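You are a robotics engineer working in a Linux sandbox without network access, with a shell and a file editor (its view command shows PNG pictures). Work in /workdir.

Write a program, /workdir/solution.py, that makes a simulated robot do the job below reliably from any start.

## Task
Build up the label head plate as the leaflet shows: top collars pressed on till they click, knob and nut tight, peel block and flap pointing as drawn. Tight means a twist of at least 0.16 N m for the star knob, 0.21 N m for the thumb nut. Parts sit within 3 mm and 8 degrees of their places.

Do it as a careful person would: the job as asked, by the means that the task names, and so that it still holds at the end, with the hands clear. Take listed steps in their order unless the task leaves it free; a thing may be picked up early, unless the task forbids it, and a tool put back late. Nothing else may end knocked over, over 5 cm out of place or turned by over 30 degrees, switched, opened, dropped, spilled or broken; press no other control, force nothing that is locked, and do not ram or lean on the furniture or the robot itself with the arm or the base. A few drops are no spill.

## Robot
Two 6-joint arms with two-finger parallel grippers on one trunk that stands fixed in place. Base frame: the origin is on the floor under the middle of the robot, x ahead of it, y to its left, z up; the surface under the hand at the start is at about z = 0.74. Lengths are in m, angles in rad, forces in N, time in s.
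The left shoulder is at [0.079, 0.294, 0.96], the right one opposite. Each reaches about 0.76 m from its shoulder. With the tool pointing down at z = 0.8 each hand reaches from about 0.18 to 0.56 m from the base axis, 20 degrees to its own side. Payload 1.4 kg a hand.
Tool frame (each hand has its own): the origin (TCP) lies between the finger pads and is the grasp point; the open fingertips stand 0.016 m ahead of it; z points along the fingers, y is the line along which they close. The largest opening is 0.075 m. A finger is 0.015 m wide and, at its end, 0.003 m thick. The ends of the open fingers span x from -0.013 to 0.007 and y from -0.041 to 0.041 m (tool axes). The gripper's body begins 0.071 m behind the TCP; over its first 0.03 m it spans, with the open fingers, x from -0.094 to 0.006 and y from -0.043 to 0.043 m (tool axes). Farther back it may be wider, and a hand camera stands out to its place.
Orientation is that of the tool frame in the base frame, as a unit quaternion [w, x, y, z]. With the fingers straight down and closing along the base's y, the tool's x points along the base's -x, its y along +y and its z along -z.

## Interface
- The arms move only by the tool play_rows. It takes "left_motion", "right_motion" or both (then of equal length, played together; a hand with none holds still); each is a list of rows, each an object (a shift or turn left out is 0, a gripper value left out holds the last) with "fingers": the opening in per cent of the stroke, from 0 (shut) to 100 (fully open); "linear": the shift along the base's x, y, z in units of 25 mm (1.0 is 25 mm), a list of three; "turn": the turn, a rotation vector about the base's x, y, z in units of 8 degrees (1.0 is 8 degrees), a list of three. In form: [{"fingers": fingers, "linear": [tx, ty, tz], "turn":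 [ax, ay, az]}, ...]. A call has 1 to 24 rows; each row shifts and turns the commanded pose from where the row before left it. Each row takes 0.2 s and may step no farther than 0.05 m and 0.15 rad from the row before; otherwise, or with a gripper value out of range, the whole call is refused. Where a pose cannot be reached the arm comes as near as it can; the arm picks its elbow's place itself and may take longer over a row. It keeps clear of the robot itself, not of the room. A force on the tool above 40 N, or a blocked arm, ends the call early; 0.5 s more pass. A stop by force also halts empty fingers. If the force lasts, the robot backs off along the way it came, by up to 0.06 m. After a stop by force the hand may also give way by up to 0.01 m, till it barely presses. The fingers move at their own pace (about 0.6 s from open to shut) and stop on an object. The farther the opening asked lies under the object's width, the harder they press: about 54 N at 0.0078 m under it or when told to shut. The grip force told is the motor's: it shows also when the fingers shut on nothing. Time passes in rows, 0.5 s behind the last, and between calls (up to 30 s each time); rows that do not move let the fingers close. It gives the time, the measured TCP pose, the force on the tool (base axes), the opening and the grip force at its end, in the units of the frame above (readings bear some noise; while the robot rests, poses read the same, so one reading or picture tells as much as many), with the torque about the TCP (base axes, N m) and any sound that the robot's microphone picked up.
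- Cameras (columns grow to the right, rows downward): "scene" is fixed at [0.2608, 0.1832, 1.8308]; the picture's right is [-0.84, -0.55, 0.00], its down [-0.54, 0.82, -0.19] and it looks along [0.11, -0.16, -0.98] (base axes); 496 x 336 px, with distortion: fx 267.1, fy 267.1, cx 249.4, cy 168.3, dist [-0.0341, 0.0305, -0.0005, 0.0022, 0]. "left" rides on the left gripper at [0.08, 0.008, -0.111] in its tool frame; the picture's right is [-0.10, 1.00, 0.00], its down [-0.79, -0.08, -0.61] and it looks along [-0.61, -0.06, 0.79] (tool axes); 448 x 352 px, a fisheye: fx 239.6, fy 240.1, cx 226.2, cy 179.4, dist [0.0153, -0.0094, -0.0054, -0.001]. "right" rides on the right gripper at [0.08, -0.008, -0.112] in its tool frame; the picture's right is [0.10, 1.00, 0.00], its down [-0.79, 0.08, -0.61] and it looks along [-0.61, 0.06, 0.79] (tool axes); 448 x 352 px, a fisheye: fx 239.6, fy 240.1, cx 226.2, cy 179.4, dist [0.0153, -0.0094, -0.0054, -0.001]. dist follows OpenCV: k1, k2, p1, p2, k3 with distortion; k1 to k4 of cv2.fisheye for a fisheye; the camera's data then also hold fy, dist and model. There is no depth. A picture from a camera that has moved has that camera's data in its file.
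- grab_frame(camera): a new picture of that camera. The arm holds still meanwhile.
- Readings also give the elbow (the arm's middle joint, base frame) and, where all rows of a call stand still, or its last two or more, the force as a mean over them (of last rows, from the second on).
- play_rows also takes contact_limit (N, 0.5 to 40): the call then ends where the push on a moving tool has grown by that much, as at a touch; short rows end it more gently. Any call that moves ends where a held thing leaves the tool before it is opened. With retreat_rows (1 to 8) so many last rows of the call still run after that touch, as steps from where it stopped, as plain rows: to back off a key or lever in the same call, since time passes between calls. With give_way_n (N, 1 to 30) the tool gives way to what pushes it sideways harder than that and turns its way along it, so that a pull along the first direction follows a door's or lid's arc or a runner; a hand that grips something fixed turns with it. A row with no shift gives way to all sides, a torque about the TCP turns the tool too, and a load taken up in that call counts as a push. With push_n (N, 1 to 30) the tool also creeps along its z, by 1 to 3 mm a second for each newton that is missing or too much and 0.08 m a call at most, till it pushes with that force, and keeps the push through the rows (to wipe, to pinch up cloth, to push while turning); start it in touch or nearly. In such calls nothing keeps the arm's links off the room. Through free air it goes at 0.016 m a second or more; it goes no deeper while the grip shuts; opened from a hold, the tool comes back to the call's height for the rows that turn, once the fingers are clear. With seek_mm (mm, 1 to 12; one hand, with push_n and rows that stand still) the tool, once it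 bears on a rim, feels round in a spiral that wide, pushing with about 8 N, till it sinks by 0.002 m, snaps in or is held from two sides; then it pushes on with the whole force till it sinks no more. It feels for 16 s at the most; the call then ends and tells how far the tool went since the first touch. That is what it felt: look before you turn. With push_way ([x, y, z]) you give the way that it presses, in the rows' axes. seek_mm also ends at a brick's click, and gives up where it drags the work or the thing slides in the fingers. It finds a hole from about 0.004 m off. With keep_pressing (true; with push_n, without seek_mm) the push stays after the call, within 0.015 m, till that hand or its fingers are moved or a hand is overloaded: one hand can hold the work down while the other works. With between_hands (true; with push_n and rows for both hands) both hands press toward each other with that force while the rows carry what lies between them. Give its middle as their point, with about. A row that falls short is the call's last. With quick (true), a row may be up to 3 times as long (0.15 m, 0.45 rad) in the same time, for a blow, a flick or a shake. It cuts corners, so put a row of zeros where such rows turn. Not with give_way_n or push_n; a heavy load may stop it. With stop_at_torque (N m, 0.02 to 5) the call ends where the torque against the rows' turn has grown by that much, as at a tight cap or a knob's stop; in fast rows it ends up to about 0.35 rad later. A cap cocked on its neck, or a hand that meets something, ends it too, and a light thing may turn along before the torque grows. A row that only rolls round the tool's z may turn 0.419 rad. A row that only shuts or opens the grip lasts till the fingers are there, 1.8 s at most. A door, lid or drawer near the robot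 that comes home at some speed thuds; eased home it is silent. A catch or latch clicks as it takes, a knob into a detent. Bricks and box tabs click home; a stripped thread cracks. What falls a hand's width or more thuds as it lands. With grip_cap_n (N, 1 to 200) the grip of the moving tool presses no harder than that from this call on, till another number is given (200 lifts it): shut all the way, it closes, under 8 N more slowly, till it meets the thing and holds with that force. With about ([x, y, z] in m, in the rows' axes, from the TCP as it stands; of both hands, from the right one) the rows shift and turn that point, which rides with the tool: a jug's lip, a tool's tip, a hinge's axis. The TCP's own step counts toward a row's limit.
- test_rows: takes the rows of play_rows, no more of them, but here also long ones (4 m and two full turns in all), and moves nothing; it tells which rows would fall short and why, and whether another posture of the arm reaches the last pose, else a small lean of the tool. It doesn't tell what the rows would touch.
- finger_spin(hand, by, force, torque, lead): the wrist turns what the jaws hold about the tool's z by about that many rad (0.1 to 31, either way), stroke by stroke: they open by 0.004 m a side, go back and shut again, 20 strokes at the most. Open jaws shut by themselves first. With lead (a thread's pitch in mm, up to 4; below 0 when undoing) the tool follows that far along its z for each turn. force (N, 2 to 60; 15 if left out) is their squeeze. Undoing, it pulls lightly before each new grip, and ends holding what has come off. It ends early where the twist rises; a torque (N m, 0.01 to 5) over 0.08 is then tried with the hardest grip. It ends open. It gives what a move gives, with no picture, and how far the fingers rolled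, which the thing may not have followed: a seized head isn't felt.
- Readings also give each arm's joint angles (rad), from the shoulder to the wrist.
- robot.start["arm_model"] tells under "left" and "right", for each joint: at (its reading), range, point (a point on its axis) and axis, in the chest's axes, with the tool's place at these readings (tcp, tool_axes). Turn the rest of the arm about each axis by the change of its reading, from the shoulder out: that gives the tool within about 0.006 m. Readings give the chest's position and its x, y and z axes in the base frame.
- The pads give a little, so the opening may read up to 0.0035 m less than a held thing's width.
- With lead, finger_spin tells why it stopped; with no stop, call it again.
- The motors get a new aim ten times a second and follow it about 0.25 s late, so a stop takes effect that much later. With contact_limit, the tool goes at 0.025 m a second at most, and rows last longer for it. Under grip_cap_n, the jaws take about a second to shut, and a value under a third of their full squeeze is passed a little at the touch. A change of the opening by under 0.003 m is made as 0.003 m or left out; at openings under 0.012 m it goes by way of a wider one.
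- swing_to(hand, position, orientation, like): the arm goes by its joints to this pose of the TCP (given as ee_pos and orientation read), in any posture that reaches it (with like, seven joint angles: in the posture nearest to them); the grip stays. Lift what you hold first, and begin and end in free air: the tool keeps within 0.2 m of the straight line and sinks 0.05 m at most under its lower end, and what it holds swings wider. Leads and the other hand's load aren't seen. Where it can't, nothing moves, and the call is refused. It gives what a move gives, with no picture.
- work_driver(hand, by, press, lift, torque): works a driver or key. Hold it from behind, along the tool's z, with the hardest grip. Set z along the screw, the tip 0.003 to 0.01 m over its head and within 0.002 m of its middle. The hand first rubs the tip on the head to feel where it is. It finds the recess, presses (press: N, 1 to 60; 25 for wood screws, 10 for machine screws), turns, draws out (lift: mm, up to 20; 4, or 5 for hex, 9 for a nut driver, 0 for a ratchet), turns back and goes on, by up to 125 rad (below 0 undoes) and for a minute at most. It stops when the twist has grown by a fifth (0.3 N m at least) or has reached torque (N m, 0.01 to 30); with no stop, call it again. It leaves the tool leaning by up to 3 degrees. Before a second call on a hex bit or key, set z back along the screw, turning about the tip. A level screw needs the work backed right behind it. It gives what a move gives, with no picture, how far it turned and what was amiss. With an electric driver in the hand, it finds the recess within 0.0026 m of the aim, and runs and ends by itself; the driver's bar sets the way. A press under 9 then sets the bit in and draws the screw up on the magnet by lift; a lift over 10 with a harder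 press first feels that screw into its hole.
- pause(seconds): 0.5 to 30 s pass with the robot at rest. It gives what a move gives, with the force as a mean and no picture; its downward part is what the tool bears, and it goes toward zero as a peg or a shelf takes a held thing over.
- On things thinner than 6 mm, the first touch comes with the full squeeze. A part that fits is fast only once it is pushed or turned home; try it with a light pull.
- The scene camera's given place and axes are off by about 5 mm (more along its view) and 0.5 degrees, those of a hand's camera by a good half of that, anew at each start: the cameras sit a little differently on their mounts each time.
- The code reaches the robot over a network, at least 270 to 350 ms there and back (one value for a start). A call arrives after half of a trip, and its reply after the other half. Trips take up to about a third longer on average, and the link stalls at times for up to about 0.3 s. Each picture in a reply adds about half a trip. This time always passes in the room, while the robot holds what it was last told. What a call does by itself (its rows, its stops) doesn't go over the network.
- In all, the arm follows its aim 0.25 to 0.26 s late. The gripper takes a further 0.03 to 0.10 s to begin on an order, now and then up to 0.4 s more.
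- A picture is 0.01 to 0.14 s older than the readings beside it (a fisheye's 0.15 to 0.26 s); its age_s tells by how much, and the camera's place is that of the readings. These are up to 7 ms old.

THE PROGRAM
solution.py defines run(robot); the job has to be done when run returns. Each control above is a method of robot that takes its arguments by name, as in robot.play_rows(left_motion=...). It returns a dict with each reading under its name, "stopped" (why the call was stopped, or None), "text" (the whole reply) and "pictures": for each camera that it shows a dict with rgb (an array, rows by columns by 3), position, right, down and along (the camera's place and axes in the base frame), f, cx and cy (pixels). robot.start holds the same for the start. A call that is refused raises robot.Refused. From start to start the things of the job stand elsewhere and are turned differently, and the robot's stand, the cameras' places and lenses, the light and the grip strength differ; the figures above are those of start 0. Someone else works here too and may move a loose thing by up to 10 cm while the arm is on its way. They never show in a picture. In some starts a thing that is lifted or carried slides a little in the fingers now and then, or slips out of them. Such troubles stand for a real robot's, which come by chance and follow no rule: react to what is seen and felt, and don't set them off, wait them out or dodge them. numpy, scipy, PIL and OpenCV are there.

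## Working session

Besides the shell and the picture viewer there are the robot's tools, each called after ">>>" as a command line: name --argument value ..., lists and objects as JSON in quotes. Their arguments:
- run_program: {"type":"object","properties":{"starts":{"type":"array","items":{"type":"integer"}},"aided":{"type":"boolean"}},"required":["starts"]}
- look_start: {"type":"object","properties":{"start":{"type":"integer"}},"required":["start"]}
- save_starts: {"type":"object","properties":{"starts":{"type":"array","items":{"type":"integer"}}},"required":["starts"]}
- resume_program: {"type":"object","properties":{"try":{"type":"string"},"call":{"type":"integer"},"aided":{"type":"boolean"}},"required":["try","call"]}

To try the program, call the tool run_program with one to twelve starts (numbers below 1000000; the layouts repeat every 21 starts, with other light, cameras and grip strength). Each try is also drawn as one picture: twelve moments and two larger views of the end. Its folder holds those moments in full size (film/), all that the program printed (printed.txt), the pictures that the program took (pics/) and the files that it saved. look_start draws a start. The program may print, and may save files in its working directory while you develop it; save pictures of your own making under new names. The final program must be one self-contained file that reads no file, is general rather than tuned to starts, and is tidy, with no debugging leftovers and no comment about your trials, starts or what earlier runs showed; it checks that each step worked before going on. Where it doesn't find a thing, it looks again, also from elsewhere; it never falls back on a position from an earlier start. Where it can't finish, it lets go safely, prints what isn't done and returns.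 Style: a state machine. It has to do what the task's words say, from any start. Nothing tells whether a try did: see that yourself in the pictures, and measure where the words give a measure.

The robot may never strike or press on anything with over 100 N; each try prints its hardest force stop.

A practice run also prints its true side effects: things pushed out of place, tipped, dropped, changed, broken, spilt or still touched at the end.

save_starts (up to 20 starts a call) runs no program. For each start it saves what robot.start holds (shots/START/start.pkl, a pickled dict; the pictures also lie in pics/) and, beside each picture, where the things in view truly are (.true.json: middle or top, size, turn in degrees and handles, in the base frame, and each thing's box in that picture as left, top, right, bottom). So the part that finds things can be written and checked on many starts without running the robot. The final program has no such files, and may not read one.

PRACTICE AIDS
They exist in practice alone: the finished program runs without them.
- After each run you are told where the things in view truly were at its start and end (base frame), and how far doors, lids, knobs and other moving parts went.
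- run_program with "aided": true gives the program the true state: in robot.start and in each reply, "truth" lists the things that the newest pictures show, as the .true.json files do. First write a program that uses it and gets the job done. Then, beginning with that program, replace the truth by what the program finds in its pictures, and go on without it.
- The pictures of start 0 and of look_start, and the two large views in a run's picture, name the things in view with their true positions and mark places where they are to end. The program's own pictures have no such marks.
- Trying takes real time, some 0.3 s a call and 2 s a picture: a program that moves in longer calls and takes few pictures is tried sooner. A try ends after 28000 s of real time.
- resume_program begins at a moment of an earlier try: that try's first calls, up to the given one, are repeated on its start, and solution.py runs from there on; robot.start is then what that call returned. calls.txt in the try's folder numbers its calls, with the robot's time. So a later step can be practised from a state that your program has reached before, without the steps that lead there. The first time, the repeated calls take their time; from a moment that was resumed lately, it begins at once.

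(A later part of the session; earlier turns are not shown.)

```bash
cd /workdir; cat src/50_arm.py src/60_bench.py
```

```text
# ----------------------------------------------------------------------------------------------
# Arms: true poses in, rows out
# ----------------------------------------------------------------------------------------------

STROKE = 0.075
ROW_SHIFT, ROW_TURN = 0.025, 8 * DEG
SETTLING_ROWS = 5
TRUNK_FRONT = 0.17
TRAVEL_HEIGHT = TABLE + 0.13
JOINT_STIFFNESS = np.array([80.0, 80.0, 80.0, 10.0, 10.0, 10.0])
JOINT_OFFSET = np.array([0.6, 0.8, 0.8, 3.0, 3.0, 3.0]) * DEG
JOINT_PLAY = np.array([0.13, 0.1, 0.12, 0.22, 0.16, 0.16]) * DEG


def eased(course, step=0.028):
    """Poses along course(0..1), one for each row, that start and end gently."""
    samples = [course(share) for share in np.linspace(0, 1, 9)]
    twists = np.array([a.twist_to(b) for a, b in zip(samples, samples[1:])])
    rows = 8 * max(np.linalg.norm(twists[:, :3], axis=1).max() / step,
                   np.linalg.norm(twists[:, 3:], axis=1).max() / 0.085)
    shares = np.linspace(0, 1, math.ceil(rows + min(1.0, 5 * rows) + 1e-6) + 1)[1:]
    return [course(share) for share in shares ** 2 * (3 - 2 * shares)]


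def line(start, goal, step=0.028):
    twist = start.twist_to(goal)
    return eased(lambda share: start.nudged(twist * share), step)


class Arm:
    def __init__(self, robot, side, belief):
        self.robot, self.side, self.belief = robot, side, belief
        start = robot.start
        chest = Pose(np.array(start["chest axes"]).T, start["chest position"])
        self.chain = Chain(start["arm_model"][side], chest)
        self.stand = belief.new(Pose.level(np.zeros(3)), spread(14, 6, 0.3, 0))
        self.offsets = belief.new(np.zeros(6), JOINT_OFFSET)
        self.play = belief.new(np.zeros(6), JOINT_PLAY)
        self.joints = self.chain.zero
        self.inward = -np.sign(self.chain.base[1])
        self.calibrated = self.parked = False
        self.sounds = []
        self._read(start)
        self.aim = self.reading
        self.nominal_mount = self.reading.inverse() @ camera_pose(start["pictures"][side])
        self.mount = belief.new(self.nominal_mount, spread(3, 3, 0.3, 0.3))
        self.inputs = {self.stand, self.offsets, self.play}
        self.camera_inputs = self.inputs | {self.mount}

    def _read(self, reply):
        w, x, y, z = reply[self.side + "_orientation"]
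        self._take_reading(Pose(Rotation.from_quat([x, y, z, w]).as_matrix(), reply[self.side + "_ee_pos"]))
        self.gap, self.squeeze = reply[self.side + "_finger_gap"], reply[self.side + "_grasp_force"]
        self.moment = np.array(reply[self.side + "_moment"])
        self.sounds.append(reply.get("heard", ""))
        return reply

    def _take_reading(self, reading):
        joints, _ = self.chain.solve(reading)
        kept = np.exp(-np.maximum(np.abs(joints - self.joints) / DEG - 0.15, 0.0) / 3)
        self.play.value = self.play.value * kept
        self.belief.fade(self.play, kept, JOINT_PLAY)
        self.reading, self.joints = reading, joints

    @property
    def pose(self):
        """Where the tool truly is."""
        return self.pose_at(self.joints)

    @property
    def camera(self):
        return self.pose @ self.mount.value

    @property
    def base(self):
        return self.stand.value.apply(self.chain.base) * [1, 1, 0]

    def azimuth(self, point):
        return bearing(point - self.base)

    def radius(self, points):
        return np.linalg.norm((points - self.base)[..., :2], axis=-1)

    def pose_at(self, joints):
        return self.stand.value @ self.chain.forward(joints + self.offsets.value + self.play.value)

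    def joints_for(self, pose):
        return self.chain.solve(self.stand.value.inverse() @ pose)[0] - self.offsets.value - self.play.value

    def spare(self, pose):
        """How much farther the arm could stretch at this pose; below 0 if it cannot take it."""
        joints, stretch = self.chain.solve(self.stand.value.inverse() @ pose)
        joints -= self.offsets.value
        if stretch < 0 or self.chain.room(joints) < 3 * DEG:
            return -1.0
        reading = self.chain.forward(joints)
        clear = reading.apply(np.r_[PALM.corners, HAND_CAMERA.corners])[:, 0].min() > TRUNK_FRONT
        return min(stretch, self.chain.solve(reading)[1]) if clear else -1.0

    def reaches(self, pose):
        return self.spare(pose) > 10 * MM

    def straining(self, pose, force):
        """The pose to aim at so that the soft joints, held at `pose`, push with this force."""
        joints = self.joints_for(pose)
        tool, points, axes = self.chain.frames(joints + self.offsets.value)
        torques = (np.cross(tool.p - points, force) * axes).sum(axis=1)
        return self.pose_at(joints + torques / JOINT_STIFFNESS)

    def look(self):
        """A picture taken after the arm has come to rest."""
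        for _ in range(4):
            before = self.reading
            picture = self.robot.grab_frame(camera=self.side)["pictures"][self.side]
            self._take_reading(camera_pose(picture) @ self.nominal_mount.inverse())
            if np.linalg.norm(self.reading.p - before.p) < 0.45 * MM:
                break
        return View(self, picture)

    def call(self, control, **arguments):
        """Tells whether the control ran to its end: nothing stopped it and no row fell short."""
        reply = self._read(getattr(self.robot, control)(**arguments))
        self.aim = self.reading
        return not reply["stopped"] and "out of reach" not in reply["text"]

    def play_twists(self, twists, gap=None, **options):
        rows = []
        for twist in twists:
            count = 1 + int(max(np.linalg.norm(twist[:3]) / 0.048, np.linalg.norm(twist[3:]) / 0.145))
            rows += [{"linear": (twist[:3] / count / ROW_SHIFT).tolist(),
                      "turn": (twist[3:] / count / ROW_TURN).tolist()} for _ in range(count)]
        if gap is not None:
            rows[0]["fingers"] = float(np.clip(100 * gap / STROKE, 0, 100))
        return all(self.call("play_rows", **{self.side + "_motion": rows[first:first + 24]}, **options)
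                   for first in range(0, len(rows), 24))

    def follow(self, poses, gap=None, heed=0.6, **options):
        """One row to each of the true poses. The next move makes up for the share `heed` of the miss."""
        aims = [self.aim] + [self.chain.forward(self.chain.limited(self.joints_for(pose))) for pose in poses]
        done = self.play_twists([a.twist_to(b) for a, b in zip(aims, aims[1:])], gap, **options)
        if done:
            self.aim = aims[-1].nudged(aims[-1].twist_to(self.reading) * heed)
        return done

    @property
    def target(self):
        """The true pose from which the next rows start."""
        return self.pose_at(self.chain.solve(self.aim)[0])

    def arc(self, start, goal):
        """A way by the joints that never sinks under the straight one."""
        first, last = self.joints_for(start), self.joints_for(goal)

        def course(share):
            pose = self.pose_at(first + (last - first) * share)
            return pose.raised(max(0.0, start.p[2] + (goal.p[2] - start.p[2]) * share - pose.p[2]))

        return eased(course)

    def slide(self, goal, step=0.028, gap=None, **options):
        return self.follow(line(self.target, goal, step) + [goal] * SETTLING_ROWS, gap, **options)

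    def travel(self, goal, gap=None):
        """Straight up, across, and down to the goal; after a stop once more, by way of a place farther out."""
        self.parked = False
        for detour in (0.0, 0.04):
            start = self.target
            lifted, above = (pose.raised(max(0.0, TRAVEL_HEIGHT - pose.p[2])) for pose in (start, goal))
            lifted = lifted.shifted([detour, 0, 0])
            if self.follow(line(start, lifted) + self.arc(lifted, above) + line(above, goal) + [goal] * SETTLING_ROWS, gap):
                break

    def park(self):
        if not self.parked:
            heading = -self.inward * 65 * DEG
            self.travel(Pose.tool(self.base + 0.28 * direction(heading) + UP * (TABLE + 0.21), heading))
            self.parked = True

    def relax(self):
        """Stops pushing: aims at where the tool is."""
        if np.linalg.norm(self.target.twist_to(self.pose) / [1, 1, 1, 6, 6, 6]) > 6 * MM:
            self.follow(line(self.target, self.pose, 0.02), heed=0.0)

    def set_gap(self, gap):
        return self.follow([self.target] * 2, gap, heed=0.0)


# ----------------------------------------------------------------------------------------------
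# The bench: where everything is
# ----------------------------------------------------------------------------------------------

SWEET_RAY = np.array([0.0, -0.305, 0.952])
STRAY_RATING = 0.55
PLATE_SLACK, NUDGE = spread(8, 0, 0, 3), spread(3, 0.5, 0, 6)
SLIPS = [np.array([4 * MM, 0.3 * MM, 5 * MM, 0, 0, 0]), np.array([4 * MM, 0.3 * MM, 5 * MM, 0, 10 * DEG, 4 * DEG])]


class TableMap:
    """Where bare table has been seen."""

    PITCH, CORNER, CELLS = 5 * MM, np.array([0.05, -0.85]), (160, 340)

    def __init__(self):
        self.bare = np.zeros(self.CELLS, bool)
        cells = np.moveaxis(np.indices(self.CELLS), 0, -1).reshape(-1, 2)
        self.points = at_height(self.CORNER + cells * self.PITCH, TABLE)

    def add(self, view):
        near = np.flatnonzero(np.linalg.norm((self.points - view.camera.p)[:, :2], axis=1) < 0.33)
        points = view.camera.local(self.points[near])
        self.bare.flat[near] |= view.shows(points, margin=4 * MM) & is_table(view.sample(view.project(points)))

    def under(self, plate):
        return (np.abs(plate.local(self.points)[:, :2]) < PLATE.corners.max(axis=0)[:2]).all(axis=1).reshape(self.CELLS)

    def clearances(self, plate):
        """Each cell's signed distance from the table's edge and from what stands there, but for the plate."""
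        self.bare |= self.under(plate)
        taken = cv2.morphologyEx(np.uint8(~self.bare), cv2.MORPH_OPEN, np.ones((5, 5), np.uint8))
        outside, inside = (cv2.distanceTransform(cells, cv2.DIST_L2, 5) for cells in (1 - taken, taken))
        return (outside - inside) * self.PITCH

    def read(self, grid, points):
        cells = np.clip(np.round((points[..., :2] - self.CORNER) / self.PITCH), 0, np.subtract(self.CELLS, 1))
        return grid[cells[..., 0].astype(int), cells[..., 1].astype(int)]


class Bench:
    def __init__(self, robot):
        self.belief = Belief()
        self.arms = [Arm(robot, side, self.belief) for side in ("right", "left")]
        self.plate = Thing(PLATE, self.belief)
        self.parts = [Thing(step.shape, self.belief) for step in LEAFLET]
        self.map = TableMap()

    def loose(self, shape=None):
        return [part for part in self.parts if part.found and not part.parent and shape in (None, part.shape)]

    @staticmethod
    def stands(part):
        """Whether a loose part is upright on the table, a tray or the plate."""
        return part.pose.lean < TIPPED and np.abs(part.pose.p[2] - [TABLE, TRAY_FLOOR, PLATE_TOP]).min() < 2 * MM

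    def others(self, thing):
        """The things that may hide this one or be in the way near it."""
        return [other for other in (self.plate, *self.parts) if other.found and other is not thing
                and (PLATE in (thing.shape, other.shape) or np.linalg.norm(other.pose.p - thing.pose.p) < 0.16)]

    def use(self, arm):
        """Gives the arm the room to itself."""
        for other in self.arms:
            if other is not arm:
                other.park()

    def viewpoint(self, arm, point, distance, roll, tilt):
        """A pose from which the camera sees the point well above the fingers, or as nearly so as it can."""
        heading, ray = arm.azimuth(point), arm.mount.value.R @ SWEET_RAY
        for short in np.arange(0.0, 0.3, 0.03):
            aim = point + direction(heading) * short * np.sign(0.42 - arm.radius(point))
            for lean in (tilt, *np.array([0, 10, -10, 20, 30]) * DEG):
                tool = Pose.tool(np.zeros(3), heading + roll, lean)
                tool = tool.shifted(aim - tool.apply(arm.mount.value.p + ray * distance))
                tool = tool.raised(max(0.0, TRAVEL_HEIGHT - tool.p[2]))
                if arm.reaches(tool):
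                    return tool
        return None

    def look_at(self, arm, point, distance=0.3, roll=0.0, tilt=0.0):
        """Takes a picture of the point, if there is a viewpoint, and learns from the plate in it."""
        pose = self.viewpoint(arm, point, distance, roll, tilt)
        if pose is None:
            return None
        self.use(arm)
        arm.travel(pose, None if any(part.parent is arm for part in self.parts) else STROKE)
        return self.observe(arm, self.plate)

    def observe(self, arm, *things):
        """Takes a picture and follows the given things in it. The plate is only sought if it is among them."""
        view = arm.look()
        view.seen = {self.plate: self.follow_plate(view, self.plate in things)}
        view.seen.update({thing: self.follow_part(view, thing) for thing in things if thing is not self.plate})
        return view

    def follow_plate(self, view, seek):
        """Whether the plate was seen; None if too little of it should show to tell."""
        plate, arm, others = self.plate, view.arm, self.others(self.plate)
        if plate.found and arm.calibrated:
            fit = fit_thing(view, plate, others)
            if fit.expected < 35:
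                return None
            if fit.good and fit.surprise < 4.5:
                fit.fuse_into(plate)
                return True
            if not seek:
                return False
            fit = fit_thing(view, plate, others, PLATE_SLACK)
            if fit.good and fit.count > 55:
                plate.loosen(PLATE_SLACK)
                fit.fuse_into(plate)
                return True
        fit = sight_plate(view, [], plate.pose.yaw if plate.found else None)
        if not fit:
            return False
        if arm.calibrated or not plate.found:
            seen = view.camera @ fit.pose
            plate.put(Pose.level([*seen.p[:2], PLATE_TOP], seen.yaw), spread(50, 0.5, 0.1, 20))
        fit.fuse_into(plate)
        arm.calibrated = True
        return True

    def follow_part(self, view, part):
        """Whether the part was seen where it is believed to be; None if too little of it should show."""
        others, held = self.others(part), isinstance(part.parent, Arm)
        fit, slack = fit_thing(view, part, others), np.zeros(6)
        if fit.share < 0.25 or fit.count < 12:
            return None
        for wider in SLIPS if held else [NUDGE]:
            if fit.quality < 0.8 or fit.surprise > 4:
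                moved = fit_thing(view, part, others, wider)
                if moved.plausible and moved.quality > fit.quality + (0.15 if fit.surprise < 4 else -0.05):
                    fit, slack = moved, wider
        if fit.plausible:
            part.loosen(slack)
            fit.fuse_into(part)
        return fit.plausible

    def sits(self, view, part, step):
        """Whether the picture shows the part at the place of the step, all the way down."""
        seated, others = part.variable.value, self.others(part)
        turns = np.arange(0, part.shape.period, 12 * DEG) if step.any_yaw and part.shape.period else [0.0]

        def fit_turned(turn):
            part.put(seated @ Pose.level(np.zeros(3), turn), spread(0.3, 4, 0, 4 * bool(part.shape.period)), self.plate)
            return fit_thing(view, part, others)

        fit = fit_turned(max(turns, key=lambda turn: fit_turned(turn).quality))
        shown = fit.plausible and fit.share > 0.4
        if shown:
            fit.fuse_into(part)
        miss = seated.twist_to(part.variable.value)
        part.put(Pose.level(seated.p, part.variable.value.yaw), np.zeros(6), self.plate)
        return shown and abs(miss[2]) < 3 * MM and (step.any_yaw or abs(miss[5]) < 8 * DEG)

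    def on_plate(self, points):
        return PLATE.prisms[0].distance(self.plate.pose.local(points) * [1, 1, 0] - UP * MM) < 0

    def floor_at(self, view, shape, pose):
        """The height of what a part at this place lies on."""
        if self.on_plate(pose.apply(shape.middle)):
            return PLATE_TOP
        around = view.camera.local(at_height(pose.apply(1.4 * shape.surface[::3] - 0.4 * shape.middle), TRAY_FLOOR))
        return TABLE if is_table(view.sample(view.project(around))).mean() > 0.4 else TRAY_FLOOR

    def take_stock(self, view, centre, radius):
        """Learns which loose parts stand around the centre, and forgets those that are gone."""
        self.map.add(view)
        camera = view.camera
        fits = [fit for fit in sight_parts(view, self.floor_at, centre, radius)
                if min(arm.radius((camera @ fit.pose).p) for arm in self.arms) < 0.68
                and not any(overlap(fit.shape, camera @ fit.pose, part.shape, part.pose)
                            for part in self.parts if part.found and (part.parent or not self.stands(part)))]
        for part in self.loose():
            if any(overlap(fit.shape, camera @ fit.pose, part.shape, part.pose) for fit in fits):
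                part.found = False
            elif np.linalg.norm((part.pose.p - centre)[:2]) < radius:
                fit = fit_thing(view, part, self.others(part), spread(2, 1, 0, 3))
                part.found = fit.share < 0.7 or fit.plausible
        for fit in fits:
            seen = camera @ fit.pose
            spare = [part for part in self.parts if part.shape is fit.shape and not part.found]
            if spare:
                floor = self.floor_at(view, fit.shape, seen)
                spare[0].put(Pose.level([*seen.p[:2], floor], seen.yaw),
                             spread(10, 0.4, 0.1, 10 if fit.shape.period else 0))
                if view.joints is view.arm.joints:
                    fit.fuse_into(spare[0])
                else:
                    spare[0].constrain(spare[0].pose, spread(3, 1, 1, 3))

    def strays(self, views, shape, centre, radius, hints=()):
        """Ratings and poses, the best first, of what may be a part of this shape that is not accounted for."""
        known = [thing for thing in (self.plate, *self.parts) if thing.found]

        def unclaimed(pose):
            core = pose.apply(shape.middle + 0.5 * (shape.surface[::3] - shape.middle))
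            inside = [solid.distance(thing.pose.local(core)) < 0 for thing in known for solid in thing.shape.solids]
            return np.any(inside, axis=0).mean() < 0.3

        guesses = [(0, pose) for _, pose in hints]
        for first, view in enumerate(views[:2]):
            guesses += [(first, pose) for pose in suspects(view, self.floor_at, shape, centre, radius) if unclaimed(pose)]
        strays = []
        for first, guess in guesses:
            near = [thing for thing in known if thing is self.plate or np.linalg.norm(thing.pose.p - guess.p) < 0.1]
            rating, pose = fit_across(views[first:] + views[:first], shape, guess, near)
            lift = (shape.underside(pose) - self.floor_at(views[0], shape, pose)) / MM
            rating -= np.interp(lift, [-10, -5, -2, 3, 8, 55, 60], [0.5, 0.25, 0, 0, 0.15, 0.15, 1])
            if rating > STRAY_RATING and unclaimed(pose):
                strays.append((rating, pose))
        return sorted(strays, key=lambda item: -item[0])

    def look_around(self, point, distance, turn, tilt):
        """Pictures of the point from three sides."""
        arm = min(self.arms, key=lambda arm: arm.radius(point))
        return [view for roll in (0, 62, -62) if (view := self.look_at(arm, point, distance, (roll + turn) * DEG, tilt))]

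    def recover(self, shape, point, turn):
        """Looks for a missing part around the point: from above for its place, then aslant for its attitude."""
        part = next((part for part in self.parts if part.shape is shape and not part.found), None)
        views = self.look_around(point, 0.22, turn, 0.0) if part else []
        strays = self.strays(views, shape, point, 0.13)
        if not strays:
            return False
        spot = strays[0][1].apply(shape.middle)
        closer = self.look_around(spot, 0.25, turn, 30 * DEG)
        pose = (self.strays(closer + views, shape, spot, 0.03, strays[:4]) or strays)[0][1]
        if shape.reversible and pose.lean > math.pi / 2:
            pose = pose @ Pose(rotation([math.pi, 0, 0]), UP * shape.height)
        floor = self.floor_at(views[0], shape, pose)
        if pose.lean < TIPPED and pose.p[2] < floor + 4 * MM:
            part.put(Pose.level([*pose.p[:2], floor], pose.yaw), spread(3, 0.4, 0.1, 3))
        else:
            part.put(pose if pose.lean > TIPPED else Pose.level(pose.p, pose.yaw), spread(2, 2, 3, 3))
        return True

    def ground(self, point):
        """Points on the table, the plate and the trays around the point, but not where the fingers go."""
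        away = np.linalg.norm((self.map.points - point)[:, :2], axis=1)
        near = (away > 55 * MM) & (away < 0.19)
        points, bare = self.map.points[near], self.map.clearances(self.plate.pose).ravel()[near] > 0
        return np.c_[points[:, :2], np.where(self.on_plate(points), PLATE_TOP, np.where(bare, TABLE, TRAY_RIM))]

    def obstacles(self, point, without=None):
        """Points on the things that rise above this point nearby."""
        things = [thing for thing in (self.plate, *self.parts)
                  if thing.found and thing is not without and not isinstance(thing.parent, Arm)]
        points = np.vstack([thing.pose.apply(thing.shape.surface) for thing in things])
        return points[(np.linalg.norm((points - point)[:, :2], axis=1) < 0.17) & (points[:, 2] > point[2] + 2 * MM)]
```

```bash
cd /workdir; cat src/70_plan.py src/80_skills.py
```

```text
# ----------------------------------------------------------------------------------------------
# Planning: grasps, placings, and where to pull the plate
# ----------------------------------------------------------------------------------------------

PICK_ROOM, RELEASE_ROOM, TIGHT_ROOM = 22 * MM, 12 * MM, 8 * MM
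APPROACH = 55 * MM
TILTS = np.array([0, 8, 16, 22, 28, 33, 38]) * DEG
RIGHTING_TILTS = np.arange(-36, 49, 6) * DEG
EASY_REACH = 0.44
HANDLES = np.array([*((*post, 30) for post in POSTS), (*PIN, 15)]) * MM
GYRATION = 0.1


def crowding(tool, gap, obstacles):
    """The cost of the hand's nearness to other things; infinite if it would touch them."""
    solids = hand_solids(tool, gap) + [(HAND_CAMERA, tool)]
    room = min(solid.distance(pose.local(obstacles)).min(initial=1.0) for solid, pose in solids)
    return math.inf if room < 2 * MM else max(0.0, 2 - room / (5 * MM))


def rim_cost(table_map, clearances, tool, opening):
    """The cost of a fingertip near a tray's rim; infinite if the fingers would close on the rim."""
    if tool.apply(FINGER)[:, 2].min() > TRAY_RIM:
        return 0.0
    tips = tool.apply([PAD + [0, side * (opening / 2 + 2 * MM), 0] for side in (-1, 1)])
    inner, outer = np.sort(table_map.read(clearances, tips))
    if inner < 0 and outer > -8 * MM and outer - inner > 12 * MM:
        return math.inf
    return 2.0 * (inner < 8 * MM and outer > -12 * MM)


def swing_of(arm, tool):
    """How far the hand is turned from the arm's plane, counter-clockwise."""
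    return wrap(bearing(tool.R[:, 1]) - math.pi / 2 - arm.azimuth(tool.p))


def awkwardness(arm, tool):
    return (swing_of(arm, tool) / (60 * DEG)) ** 2 + angle_between(tool.R[:, 2], -UP) / (15 * DEG)


def overreach(arm, low, high):
    """The cost of working with a nearly straight arm, whose force readings and aim are poor."""
    spare = min(arm.spare(low), arm.spare(high))
    return math.inf if spare < 0 else max(0.0, 2 - spare / (16 * MM)) ** 2


class Grasp:
    """One way for an arm to take a part: the heading is relative to the part, if that is oblong."""

    def __init__(self, arm, part, grip, heading, tilt, room):
        self.arm, self.part, self.grip, self.heading, self.tilt = arm, part, grip, heading, tilt
        self.origin = part.pose
        self.opening = min(STROKE, grip.width + room)

    def tool_at(self, pose):
        shape = self.part.shape
        tool = grip_at(pose.apply(self.grip.point), self.heading + pose.yaw * shape.oblong, self.tilt)
        return tool.raised(max(0.0, shape.underside(pose) + self.grip.clearance - tool.apply(FINGER)[:, 2].min()))

    @property
    def tool(self):
        return self.tool_at(self.part.pose)


def hand_side(shape, hold):
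    """Where the hand is in the frame of a part that it holds; for an oblong part, across its length."""
    return unit(-hold.R[2] * [not shape.oblong, 1, 1] + [0, 1e-3, 0])


def grasps(bench, part, pose, cramped=False):
    """The grasps that are in reach and clear with the part at this pose, with their costs, cheapest first.
    A tipped part is best taken from the side of its top."""
    shape, tipped, options = part.shape, pose.lean > TIPPED, []
    point = at_height(pose.apply([shape.middle]), shape.underside(pose))[0]
    obstacles, grips = bench.obstacles(point, part), {0: GRIPS[shape]}
    if tipped:
        obstacles = np.r_[obstacles, bench.ground(point)]
        grips = {skew: tipped_grip(shape, pose, skew) for skew in (range(-75, 91, 15) if cramped else [0])}
    for arm, (skew, grip) in itertools.product(bench.arms, grips.items()):
        headings = grip.headings
        if headings is None:
            headings = arm.azimuth(point) + np.arange(-90, 91, 15) * DEG
        if arm.calibrated and arm.radius(point) < 0.7 and grip.width + TIGHT_ROOM < STROKE:
            options += [(abs(skew) / 5, Grasp(arm, part, grip, heading, tilt, TIGHT_ROOM if cramped else PICK_ROOM))
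                        for heading in headings for tilt in (RIGHTING_TILTS if tipped else TILTS)]
    rated, clearances = [], bench.map.clearances(bench.plate.pose)
    for cost, grasp in options:
        tool = grasp.tool_at(pose)
        cost += overreach(grasp.arm, tool, tool.raised(APPROACH)) / 2
        if cost < math.inf:
            cost += awkwardness(grasp.arm, tool) + crowding(tool, grasp.opening, obstacles)
            cost += rim_cost(bench.map, clearances, tool, grasp.opening)
            upper = hand_side(shape, tool.inverse() @ pose)[2]
            cost += max(0.0, math.acos(abs(upper) if shape.reversible else upper) - 40 * DEG) / (3 * DEG)
            rated.append((cost, grasp))
    rated = sorted((item for item in rated if item[0] < math.inf), key=lambda item: item[0])
    return rated if rated or cramped else grasps(bench, part, pose, True)


def best_placing(bench, arm, part, hold, step):
    """The cost and the yaw of the best way to fit the part, held as `hold` in the tool's frame."""
    plate = bench.plate.pose
    obstacles = bench.obstacles(plate.apply(step.place + UP * step.seat), part)
    tools = [(plate @ step.on_plate(step.rest, yaw) @ hold.inverse(), yaw) for yaw in step.yaws]
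    best = math.inf, None
    for cost, tool, yaw in sorted(((awkwardness(arm, tool), tool, yaw) for tool, yaw in tools), key=lambda item: item[0]):
        if cost < best[0]:
            cost += 1.5 * overreach(arm, tool, tool.raised(hover_height(step) - step.rest))
        if cost < best[0]:
            cost += crowding(tool, GRIPS[part.shape].width + RELEASE_ROOM, obstacles)
            best = min(best, (cost, yaw), key=lambda item: item[0])
    return best


def hover_height(step):
    return max(step.entries[0] + 20 * MM, 70 * MM)


def best_grasp(bench, part, pose, step, shunned=()):
    """The cost of the best grasp with which the part goes straight to its place, and that grasp."""
    best = math.inf, None
    for cost, grasp in grasps(bench, part, pose):
        cost += 1.5 * sum(abs(wrap(grasp.heading - heading, math.pi)) < 25 * DEG for heading in shunned)
        if cost < best[0] and grasp.arm.radius(bench.plate.pose.apply(step.place)) < 0.62:
            cost += best_placing(bench, grasp.arm, part, grasp.tool_at(pose).inverse() @ pose, step)[0]
            best = min(best, (cost, grasp), key=lambda item: item[0])
    return best


def free_points(bench, arm, part, step):
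    """Points on the bare table with room for the part, the handiest for this arm and the step first."""
    points = bench.map.points.reshape(*TableMap.CELLS, 3)[::5, ::5].reshape(-1, 3)
    room = np.minimum(bench.map.read(bench.map.clearances(bench.plate.pose), points),
                      PLATE.prisms[0].distance(at_height(bench.plate.pose.local(points), -MM)))
    for other in bench.loose():
        room = np.minimum(room, np.linalg.norm(points - other.pose.apply(other.shape.middle), axis=1) - other.shape.radius)
    goal = bench.plate.pose.apply(step.place)
    fitter = min(bench.arms, key=lambda each: each.radius(goal))
    points = points[(room > np.linalg.norm(part.shape.corners - part.shape.middle, axis=1).max() + 20 * MM)
                    & (points[:, 0] > 0.24) & (arm.radius(points) < 0.56) & (fitter.radius(points) < 0.56)]
    cost = np.abs(fitter.radius(points) - 0.36) + np.abs(arm.radius(points) - 0.4) + 0.2 * np.linalg.norm(points - goal, axis=1)
    return points[np.argsort(cost)][:90:3]


def withdrawn(tool):
    """The pose in which a hand that lies on its side has drawn its lower finger from under a part."""
    return tool.shifted(-55 * MM * tool.R[2, 1] * tool.R[:, 1] * [1, 1, 0])


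def resting_pose(bench, arm, part, step, gap, tipped):
    """A pose on the bare table at which the arm can leave the held part, as upright as the hand allows."""
    shape, hold = part.shape, part.variable.value
    side = hand_side(shape, hold)
    axis, away = unit(np.cross(side, UP)), angle_between(side, UP)
    leans = np.arange(0, away + DEG, 4 * DEG)
    if shape.reversible and side[2] < 0:
        leans = np.arange(math.pi, away - DEG, -4 * DEG)
    spots = [(point, np.r_[bench.obstacles(point), bench.ground(point)]) for point in free_points(bench, arm, part, step)]
    for lean, (point, obstacles) in itertools.product(leans[np.abs(away - leans) < 62 * DEG], spots):
        rated = []
        for yaw in np.arange(0, 360, 30) * DEG:
            pose = shape.lying(rotation(UP * yaw) @ rotation(axis * lean), point)
            tool = pose @ hold.inverse()
            lift = max(0.0, TABLE - tool.apply(FINGER + [0, gap / 2, 0])[:, 2].min(),
                       TABLE - tool.apply((FINGER + [0, gap / 2, 0]) * [1, -1, 1])[:, 2].min())
            pose, tool = pose.raised(lift), tool.raised(lift)
            if overreach(arm, tool, tool.raised(APPROACH)) < 2:
                nearness = max(crowding(each, gap + RELEASE_ROOM, obstacles) for each in (tool, withdrawn(tool)))
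                rated.append((awkwardness(arm, tool) / 2 + nearness, pose))
        rated = sorted((item for item in rated if item[0] < math.inf), key=lambda item: item[0])
        rated = [(cost + best_grasp(bench, part, shape.lying(rotation(UP * pose.yaw), point), step)[0], pose)
                 for cost, pose in rated[:None if shape.oblong else 1]]
        cost, pose = min(rated, key=lambda item: item[0], default=(math.inf, None))
        if pose and (tipped or cost < math.inf):
            return pose
    return None


def placed(states, points):
    """Points of the plate's frame on the table, for plate states (x, y, yaw) of any batch shape."""
    turn = np.exp(1j * states[..., 2:])
    flat = states[..., :1] + 1j * states[..., 1:2] + turn * (points[:, 0] + 1j * points[:, 1])
    return np.stack([flat.real, flat.imag, np.zeros(flat.shape)], axis=-1)


def pulled(states, handle, shifts):
    """The plate's states after its handle is shifted a little; friction makes its middle trail behind."""
    before = placed(states, handle[None])[..., 0, :2]
    lever = before - states[..., :2]
    turn = (lever[..., 0] * shifts[..., 1] - lever[..., 1] * shifts[..., 0]) / (GYRATION ** 2 + handle @ handle)
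    turned = np.concatenate([np.zeros(shifts.shape), (states[..., 2] + turn)[..., None]], axis=-1)
    turned[..., :2] = before + shifts - placed(turned, handle[None])[..., 0, :2]
    return turned


def toil(bench, steps, states):
    """How hard the steps are with the plate in each of these states."""
    total = 0.0
    for step in steps:
        places = placed(states, (step.place + GRIPS[step.shape].point * (not step.any_yaw))[None])[..., 0, :]
        parts = bench.loose(step.shape)
        strict = step.twist or step.shape in (PEEL_BLOCK, FLAP)
        costs = []
        for arm in bench.arms:
            stretch = np.maximum(arm.radius(places) - EASY_REACH + 0.02 * bool(step.twist), 0.0)
            fetching = np.mean([np.clip(15 * (arm.radius(part.pose.p) - 0.53), 0, 2) for part in parts] or [0])
            costs.append(stretch * (100 if strict else 6) + np.maximum(stretch - 0.09, 0.0) * 100 + fetching)
        total = total + np.min(costs, axis=0) + 100 * np.maximum((0.29 if strict else 0.275) - places[..., 0], 0.0)
    return total


def plate_state(bench):
    return np.array([*bench.plate.pose.p[:2], bench.plate.pose.yaw])


class Leeway:
    """The room that the plate has on the table."""

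    OUTLINE = np.r_[PLATE.prisms[0].rim[::5], PLATE.prisms[0].top]

    def __init__(self, bench):
        self.map, self.grid = bench.map, bench.map.clearances(bench.plate.pose)
        for part in bench.loose():
            away = np.linalg.norm((self.map.points - part.pose.p)[:, :2], axis=1) - part.shape.radius
            self.grid = np.minimum(self.grid, away.reshape(TableMap.CELLS))
        self.at_first = self.map.read(self.grid, placed(plate_state(bench), self.OUTLINE))

    def room(self, states):
        """The least clearance in each state; a point that is tight from the first only counts if it gets tighter."""
        room = self.map.read(self.grid, placed(states, self.OUTLINE))
        return np.where(room < self.at_first - 4 * MM, room, np.inf).min(axis=-1)


def best_pull(bench, steps, last):
    """The arm, handle and shift of a pull that is worth its while, alone or with one more after it; or None."""
    start, leeway = plate_state(bench)[None], Leeway(bench)
    handles = HANDLES if any(step.shape is PEEL_BLOCK for step in steps) else HANDLES[:len(POSTS)]
    ways = np.array([direction(angle)[:2] for angle in np.arange(0, 360, 15) * DEG]) * 0.015

    def pulls(states):
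        """All clear straight pulls from the states: origin, arm, handle, shift, effort and the new state."""
        for (side, arm), (number, handle) in itertools.product(enumerate(bench.arms), enumerate(handles[:, :2])):
            now, shifts = np.repeat(states, len(ways), axis=0), np.tile(ways, (len(states), 1))
            origins, room = np.repeat(np.arange(len(states)), len(ways)), np.full(len(now), 30 * MM)
            for count in range(1, 25):
                grip = placed(now, handle[None])[:, 0]
                now = pulled(now, handle, shifts)
                room = np.minimum(room, leeway.room(now))
                clear = (room > 7 * MM) & (arm.radius(grip) < 0.56) & (grip[:, 0] > 0.26)
                now, shifts, origins, room = now[clear], shifts[clear], origins[clear], room[clear]
                if count % 2 == 0:
                    effort = 1 + 0.03 * count + (30 * MM - room) / (15 * MM)
                    yield np.c_[origins, np.full((len(now), 2), [side, number]), shifts * count, effort, now]

    first = np.vstack(list(pulls(start)))
    if not len(first):
        return None
    costs = first[:, 5] + toil(bench, steps, first[:, 6:])
    first, costs = first[np.argsort(first[:, 5])], costs[np.argsort(first[:, 5])]
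    _, distinct = np.unique(np.round(first[:, 6:] / [0.025, 0.025, 0.15]), axis=0, return_index=True)
    second = np.vstack(list(pulls(first[distinct, 6:])))
    origins = distinct[second[:, 0].astype(int)]
    if not last:
        np.minimum.at(costs, origins, first[origins, 5] + 0.5 + second[:, 5] + toil(bench, steps, second[:, 6:]))
    if costs.min() > toil(bench, steps, start)[0] - 0.5:
        return None
    _, side, number, *shift = first[costs.argmin(), :5]
    return bench.arms[int(side)], handles[int(number)], np.array([*shift, 0.0])


# ----------------------------------------------------------------------------------------------
# Skills
# ----------------------------------------------------------------------------------------------

DRAG_FORCE, DRAG_GAIN = 8.0, 0.13 / MM
POST_OPENING = 55 * MM
ENTERED = 3.5 * MM
WIDTH_LEEWAY = 3.5 * MM
LEAST_SQUEEZE = 10.0
SEATED_TWIST = 0.2
FIRM_TWIST = 0.5


def drag_plate(bench, arm, handle, shift):
    """Takes the plate by a post and slides it, stretch by stretch, for as long as its way looks clear."""
    plate, leeway = bench.plate, Leeway(bench)

    def least_tilt(point):
        return next((tilt for tilt in TILTS for tool in [grip_at(point, arm.azimuth(point), tilt)]
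                     if overreach(arm, tool, tool.raised(APPROACH)) < 1), TILTS[-1])

    def tool_at(share):
        point = origin + shift * share
        return grip_at(point, arm.azimuth(point), np.interp(share, [0, 1], tilts))

    def state_with_post_at(point):
        state, step = plate_state(bench), (point - plate.pose.apply(handle))[:2] / 10
        for _ in range(10):
            state = pulled(state, handle[:2], step)
        return state

    origin = plate.pose.apply(handle)
    tilts = [least_tilt(origin), least_tilt(origin + shift)]
    bench.use(arm)
    arm.travel(tool_at(0).raised(APPROACH), POST_OPENING)
    if not bench.observe(arm, plate).seen[plate] or np.linalg.norm(plate.pose.apply(handle) - origin) > 10 * MM:
        return
    origin = plate.pose.apply(handle)
    arm.slide(tool_at(0), 0.015)
    arm.set_gap(0.0)
    force = unit(shift) * DRAG_FORCE
    for share in [*np.linspace(0, 1, 1 + math.ceil(np.linalg.norm(shift) / 0.05))[1:], 1, 1]:
        goal = origin + shift * share
        if arm.gap < 4 * MM or leeway.room(state_with_post_at(goal)) < 0:
            break
        arm.slide(arm.straining(tool_at(share), force), 0.012, heed=0.0)
        state = state_with_post_at(arm.pose.apply(PAD))
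        plate.put(Pose.level([*state[:2], PLATE_TOP], state[2]), spread(5, 0.5, 0.1, 4))
        bench.observe(arm, plate)
        miss = (goal - arm.pose.apply(PAD)) * [1, 1, 0]
        force += miss * DRAG_GAIN
        if (share == 1 and miss @ unit(shift) < 6 * MM) or np.linalg.norm(force) > 2.5 * DRAG_FORCE:
            break
    arm.relax()
    arm.set_gap(POST_OPENING)
    arm.slide(arm.pose.raised(APPROACH), 0.015)
    plate.loosen(spread(4, 0, 0, 2))


class Hold:
    """A part in an arm's fingers, on its way to the place of a step."""

    def __init__(self, bench, grasp, step):
        self.bench, self.arm, self.part, self.grip, self.step = bench, grasp.arm, grasp.part, grasp.grip, step
        self.tipped, self.width = grasp.origin.lean > TIPPED, grasp.grip.width
        self.yaw = 0.0
        self.attempts = 0

    @property
    def firm(self):
        return abs(self.arm.gap - self.width) < WIDTH_LEEWAY and self.arm.squeeze > LEAST_SQUEEZE

    @property
    def height(self):
        """How high the part's underside is over the plate."""
        return self.bench.plate.pose.local(self.part.pose.apply(self.grip.point * [1, 1, 0]))[2]

    def tool_for(self, pose):
        return pose @ self.part.variable.value.inverse()

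    def tool(self, height, turn=0.0):
        """The tool's pose that has the part upright at this height over its place."""
        return self.tool_for(self.bench.plate.pose @ self.step.on_plate(height, self.yaw + turn))

    def close(self):
        """Shuts the fingers, which centre the part between them; tells whether they hold it."""
        self.arm.set_gap(0.0)
        if self.tipped and self.arm.gap > 5 * MM:
            self.width = self.arm.gap
        if self.firm:
            self.part.attach(self.arm)
            self.part.loosen(np.array([0.5 * MM, 3 * MM, 0.5 * MM, 1 * DEG, 0.7 * DEG, 1 * DEG]))
            held = self.part.variable.value
            self.part.constrain(held.shifted(held.apply(self.grip.point) * [0, -1, 0]),
                                np.array([np.inf, 0.3 * MM, np.inf, np.inf, np.inf, np.inf]))
        return self.firm

    def adopt_post(self):
        """Whether the part is on its post already; if so, it keeps its turn as far as the step allows."""
        step, pose = self.step, self.bench.plate.pose.inverse() @ self.part.pose
        self.yaw = min(step.yaws, key=lambda yaw: abs(wrap(yaw - pose.yaw)))
        return (not self.tipped and np.linalg.norm((pose.p - step.place)[:2]) < 4 * MM
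                and self.height < step.entries[0] - ENTERED and abs(wrap(self.yaw - pose.yaw)) < 20 * DEG)

    def open(self):
        self.arm.relax()
        self.arm.set_gap(self.width + RELEASE_ROOM)

    def look(self):
        """Follows the part and the plate; tells whether the plate is where it is believed to be."""
        return self.bench.observe(self.arm, self.bench.plate, self.part).seen[self.bench.plate] is not False

    def hover(self, height):
        """Brings the part to rest right over its place, in two ever shorter moves."""
        for above, pace in ((9 * MM, 0.006), (5 * MM, 0.002)):
            self.arm.slide(self.tool(height + above), pace, heed=0.5)
            self.look()

    def wriggle(self, start, end, radius, push=0.0):
        """Lowers the part in small circles, so that it finds its post, and ends with the given push."""
        heights = np.r_[np.arange(start, end, -0.6 * MM), np.full(round(1.5 * push), end)]
        forces = np.interp(range(len(heights)), [0.4 * len(heights), 0.8 * len(heights)], [0.0, push])
        poses = []
        for row, (height, force) in enumerate(zip(heights, forces)):
            swing = radius * min(1.0, (len(heights) - 1 - row) / 2)
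            turn = swing / (23 * MM) * math.sin(0.86 * row) * self.step.square
            pose = self.tool(height, turn).shifted(direction(1.26 * row) * swing)
            poses.append(self.arm.straining(pose, -UP * force))
        self.arm.follow(poses + poses[-1:] * SETTLING_ROWS, heed=0.0)

    def touches(self, height):
        """Takes in that the part's underside bears on something at this height."""
        def on_plate():
            return self.bench.plate.pose.inverse() @ self.part.pose

        self.bench.belief.fuse(on_plate, self.part.inputs | self.bench.plate.inputs,
                               on_plate().raised(height - self.height), np.diag([0, 0, (1.0 * MM) ** -2, 0, 0, 0]))

    def press(self):
        """Pushes the part down ever harder; tells whether it clicked."""
        arm, tool, heard = self.arm, self.tool(self.step.seat), len(self.arm.sounds)
        for force in (8, 16, 21, 26, 30, 34):
            if not arm.slide(arm.straining(tool, -UP * force), 0.012, heed=0.0) or "snap" in arm.sounds[heard:]:
                break
        arm.relax()
        return "snap" in arm.sounds[heard:]

    def free_turn(self, way):
        """How far the hand can turn the part about its post, counter-clockwise for a way of 1."""
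        obstacles = self.bench.obstacles(self.tool(self.step.seat).p - UP * 10 * MM, self.part)
        for turn in np.arange(10, 200, 10) * DEG:
            tool = self.tool(self.step.rest, way * turn)
            if (abs(swing_of(self.arm, tool)) > 95 * DEG or not self.arm.reaches(tool)
                    or crowding(tool, self.width + RELEASE_ROOM, obstacles) == math.inf):
                return turn - 10 * DEG
        return turn

    def screw(self, height, angle):
        """Turns the part clockwise down its thread until the twist rises; gives the angle that it went."""
        arm, before = self.arm, self.arm.pose
        way = eased(lambda share: self.tool(height - MM - share * angle / math.tau * THREAD_PITCH, -share * angle))
        arm.follow(way + way[-1:] * 2, heed=0.0, stop_at_torque=0.35)
        went = angle / 2 + wrap(-bearing((arm.pose.R @ before.R.T)[:, 0]) - angle / 2)
        self.yaw -= went
        return went

    def resists_pull(self):
        """Whether the part stays down under a light pull."""
        start, before = self.arm.pose, self.height
        self.arm.slide(start.raised(15 * MM), 0.006, heed=0.0)
        stays = self.height < before + 6 * MM
        if stays:
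            self.arm.slide(start, 0.006, heed=0.0)
        return stays

    def tighten(self):
        """Twists on in small steps, till the twist is firm or grows no more; gives the greatest twist."""
        arm, twists = self.arm, [abs(self.arm.moment[2])]
        while max(twists) < FIRM_TWIST and (len(twists) < 5 or twists[-1] > max(twists[:-3]) + 0.03):
            arm.follow([arm.target.nudged(np.r_[0, 0, 0, -2 * DEG * UP])] * 3, heed=0.0)
            twists.append(abs(arm.moment[2]))
            self.yaw -= 2 * DEG
        return max(twists)
```

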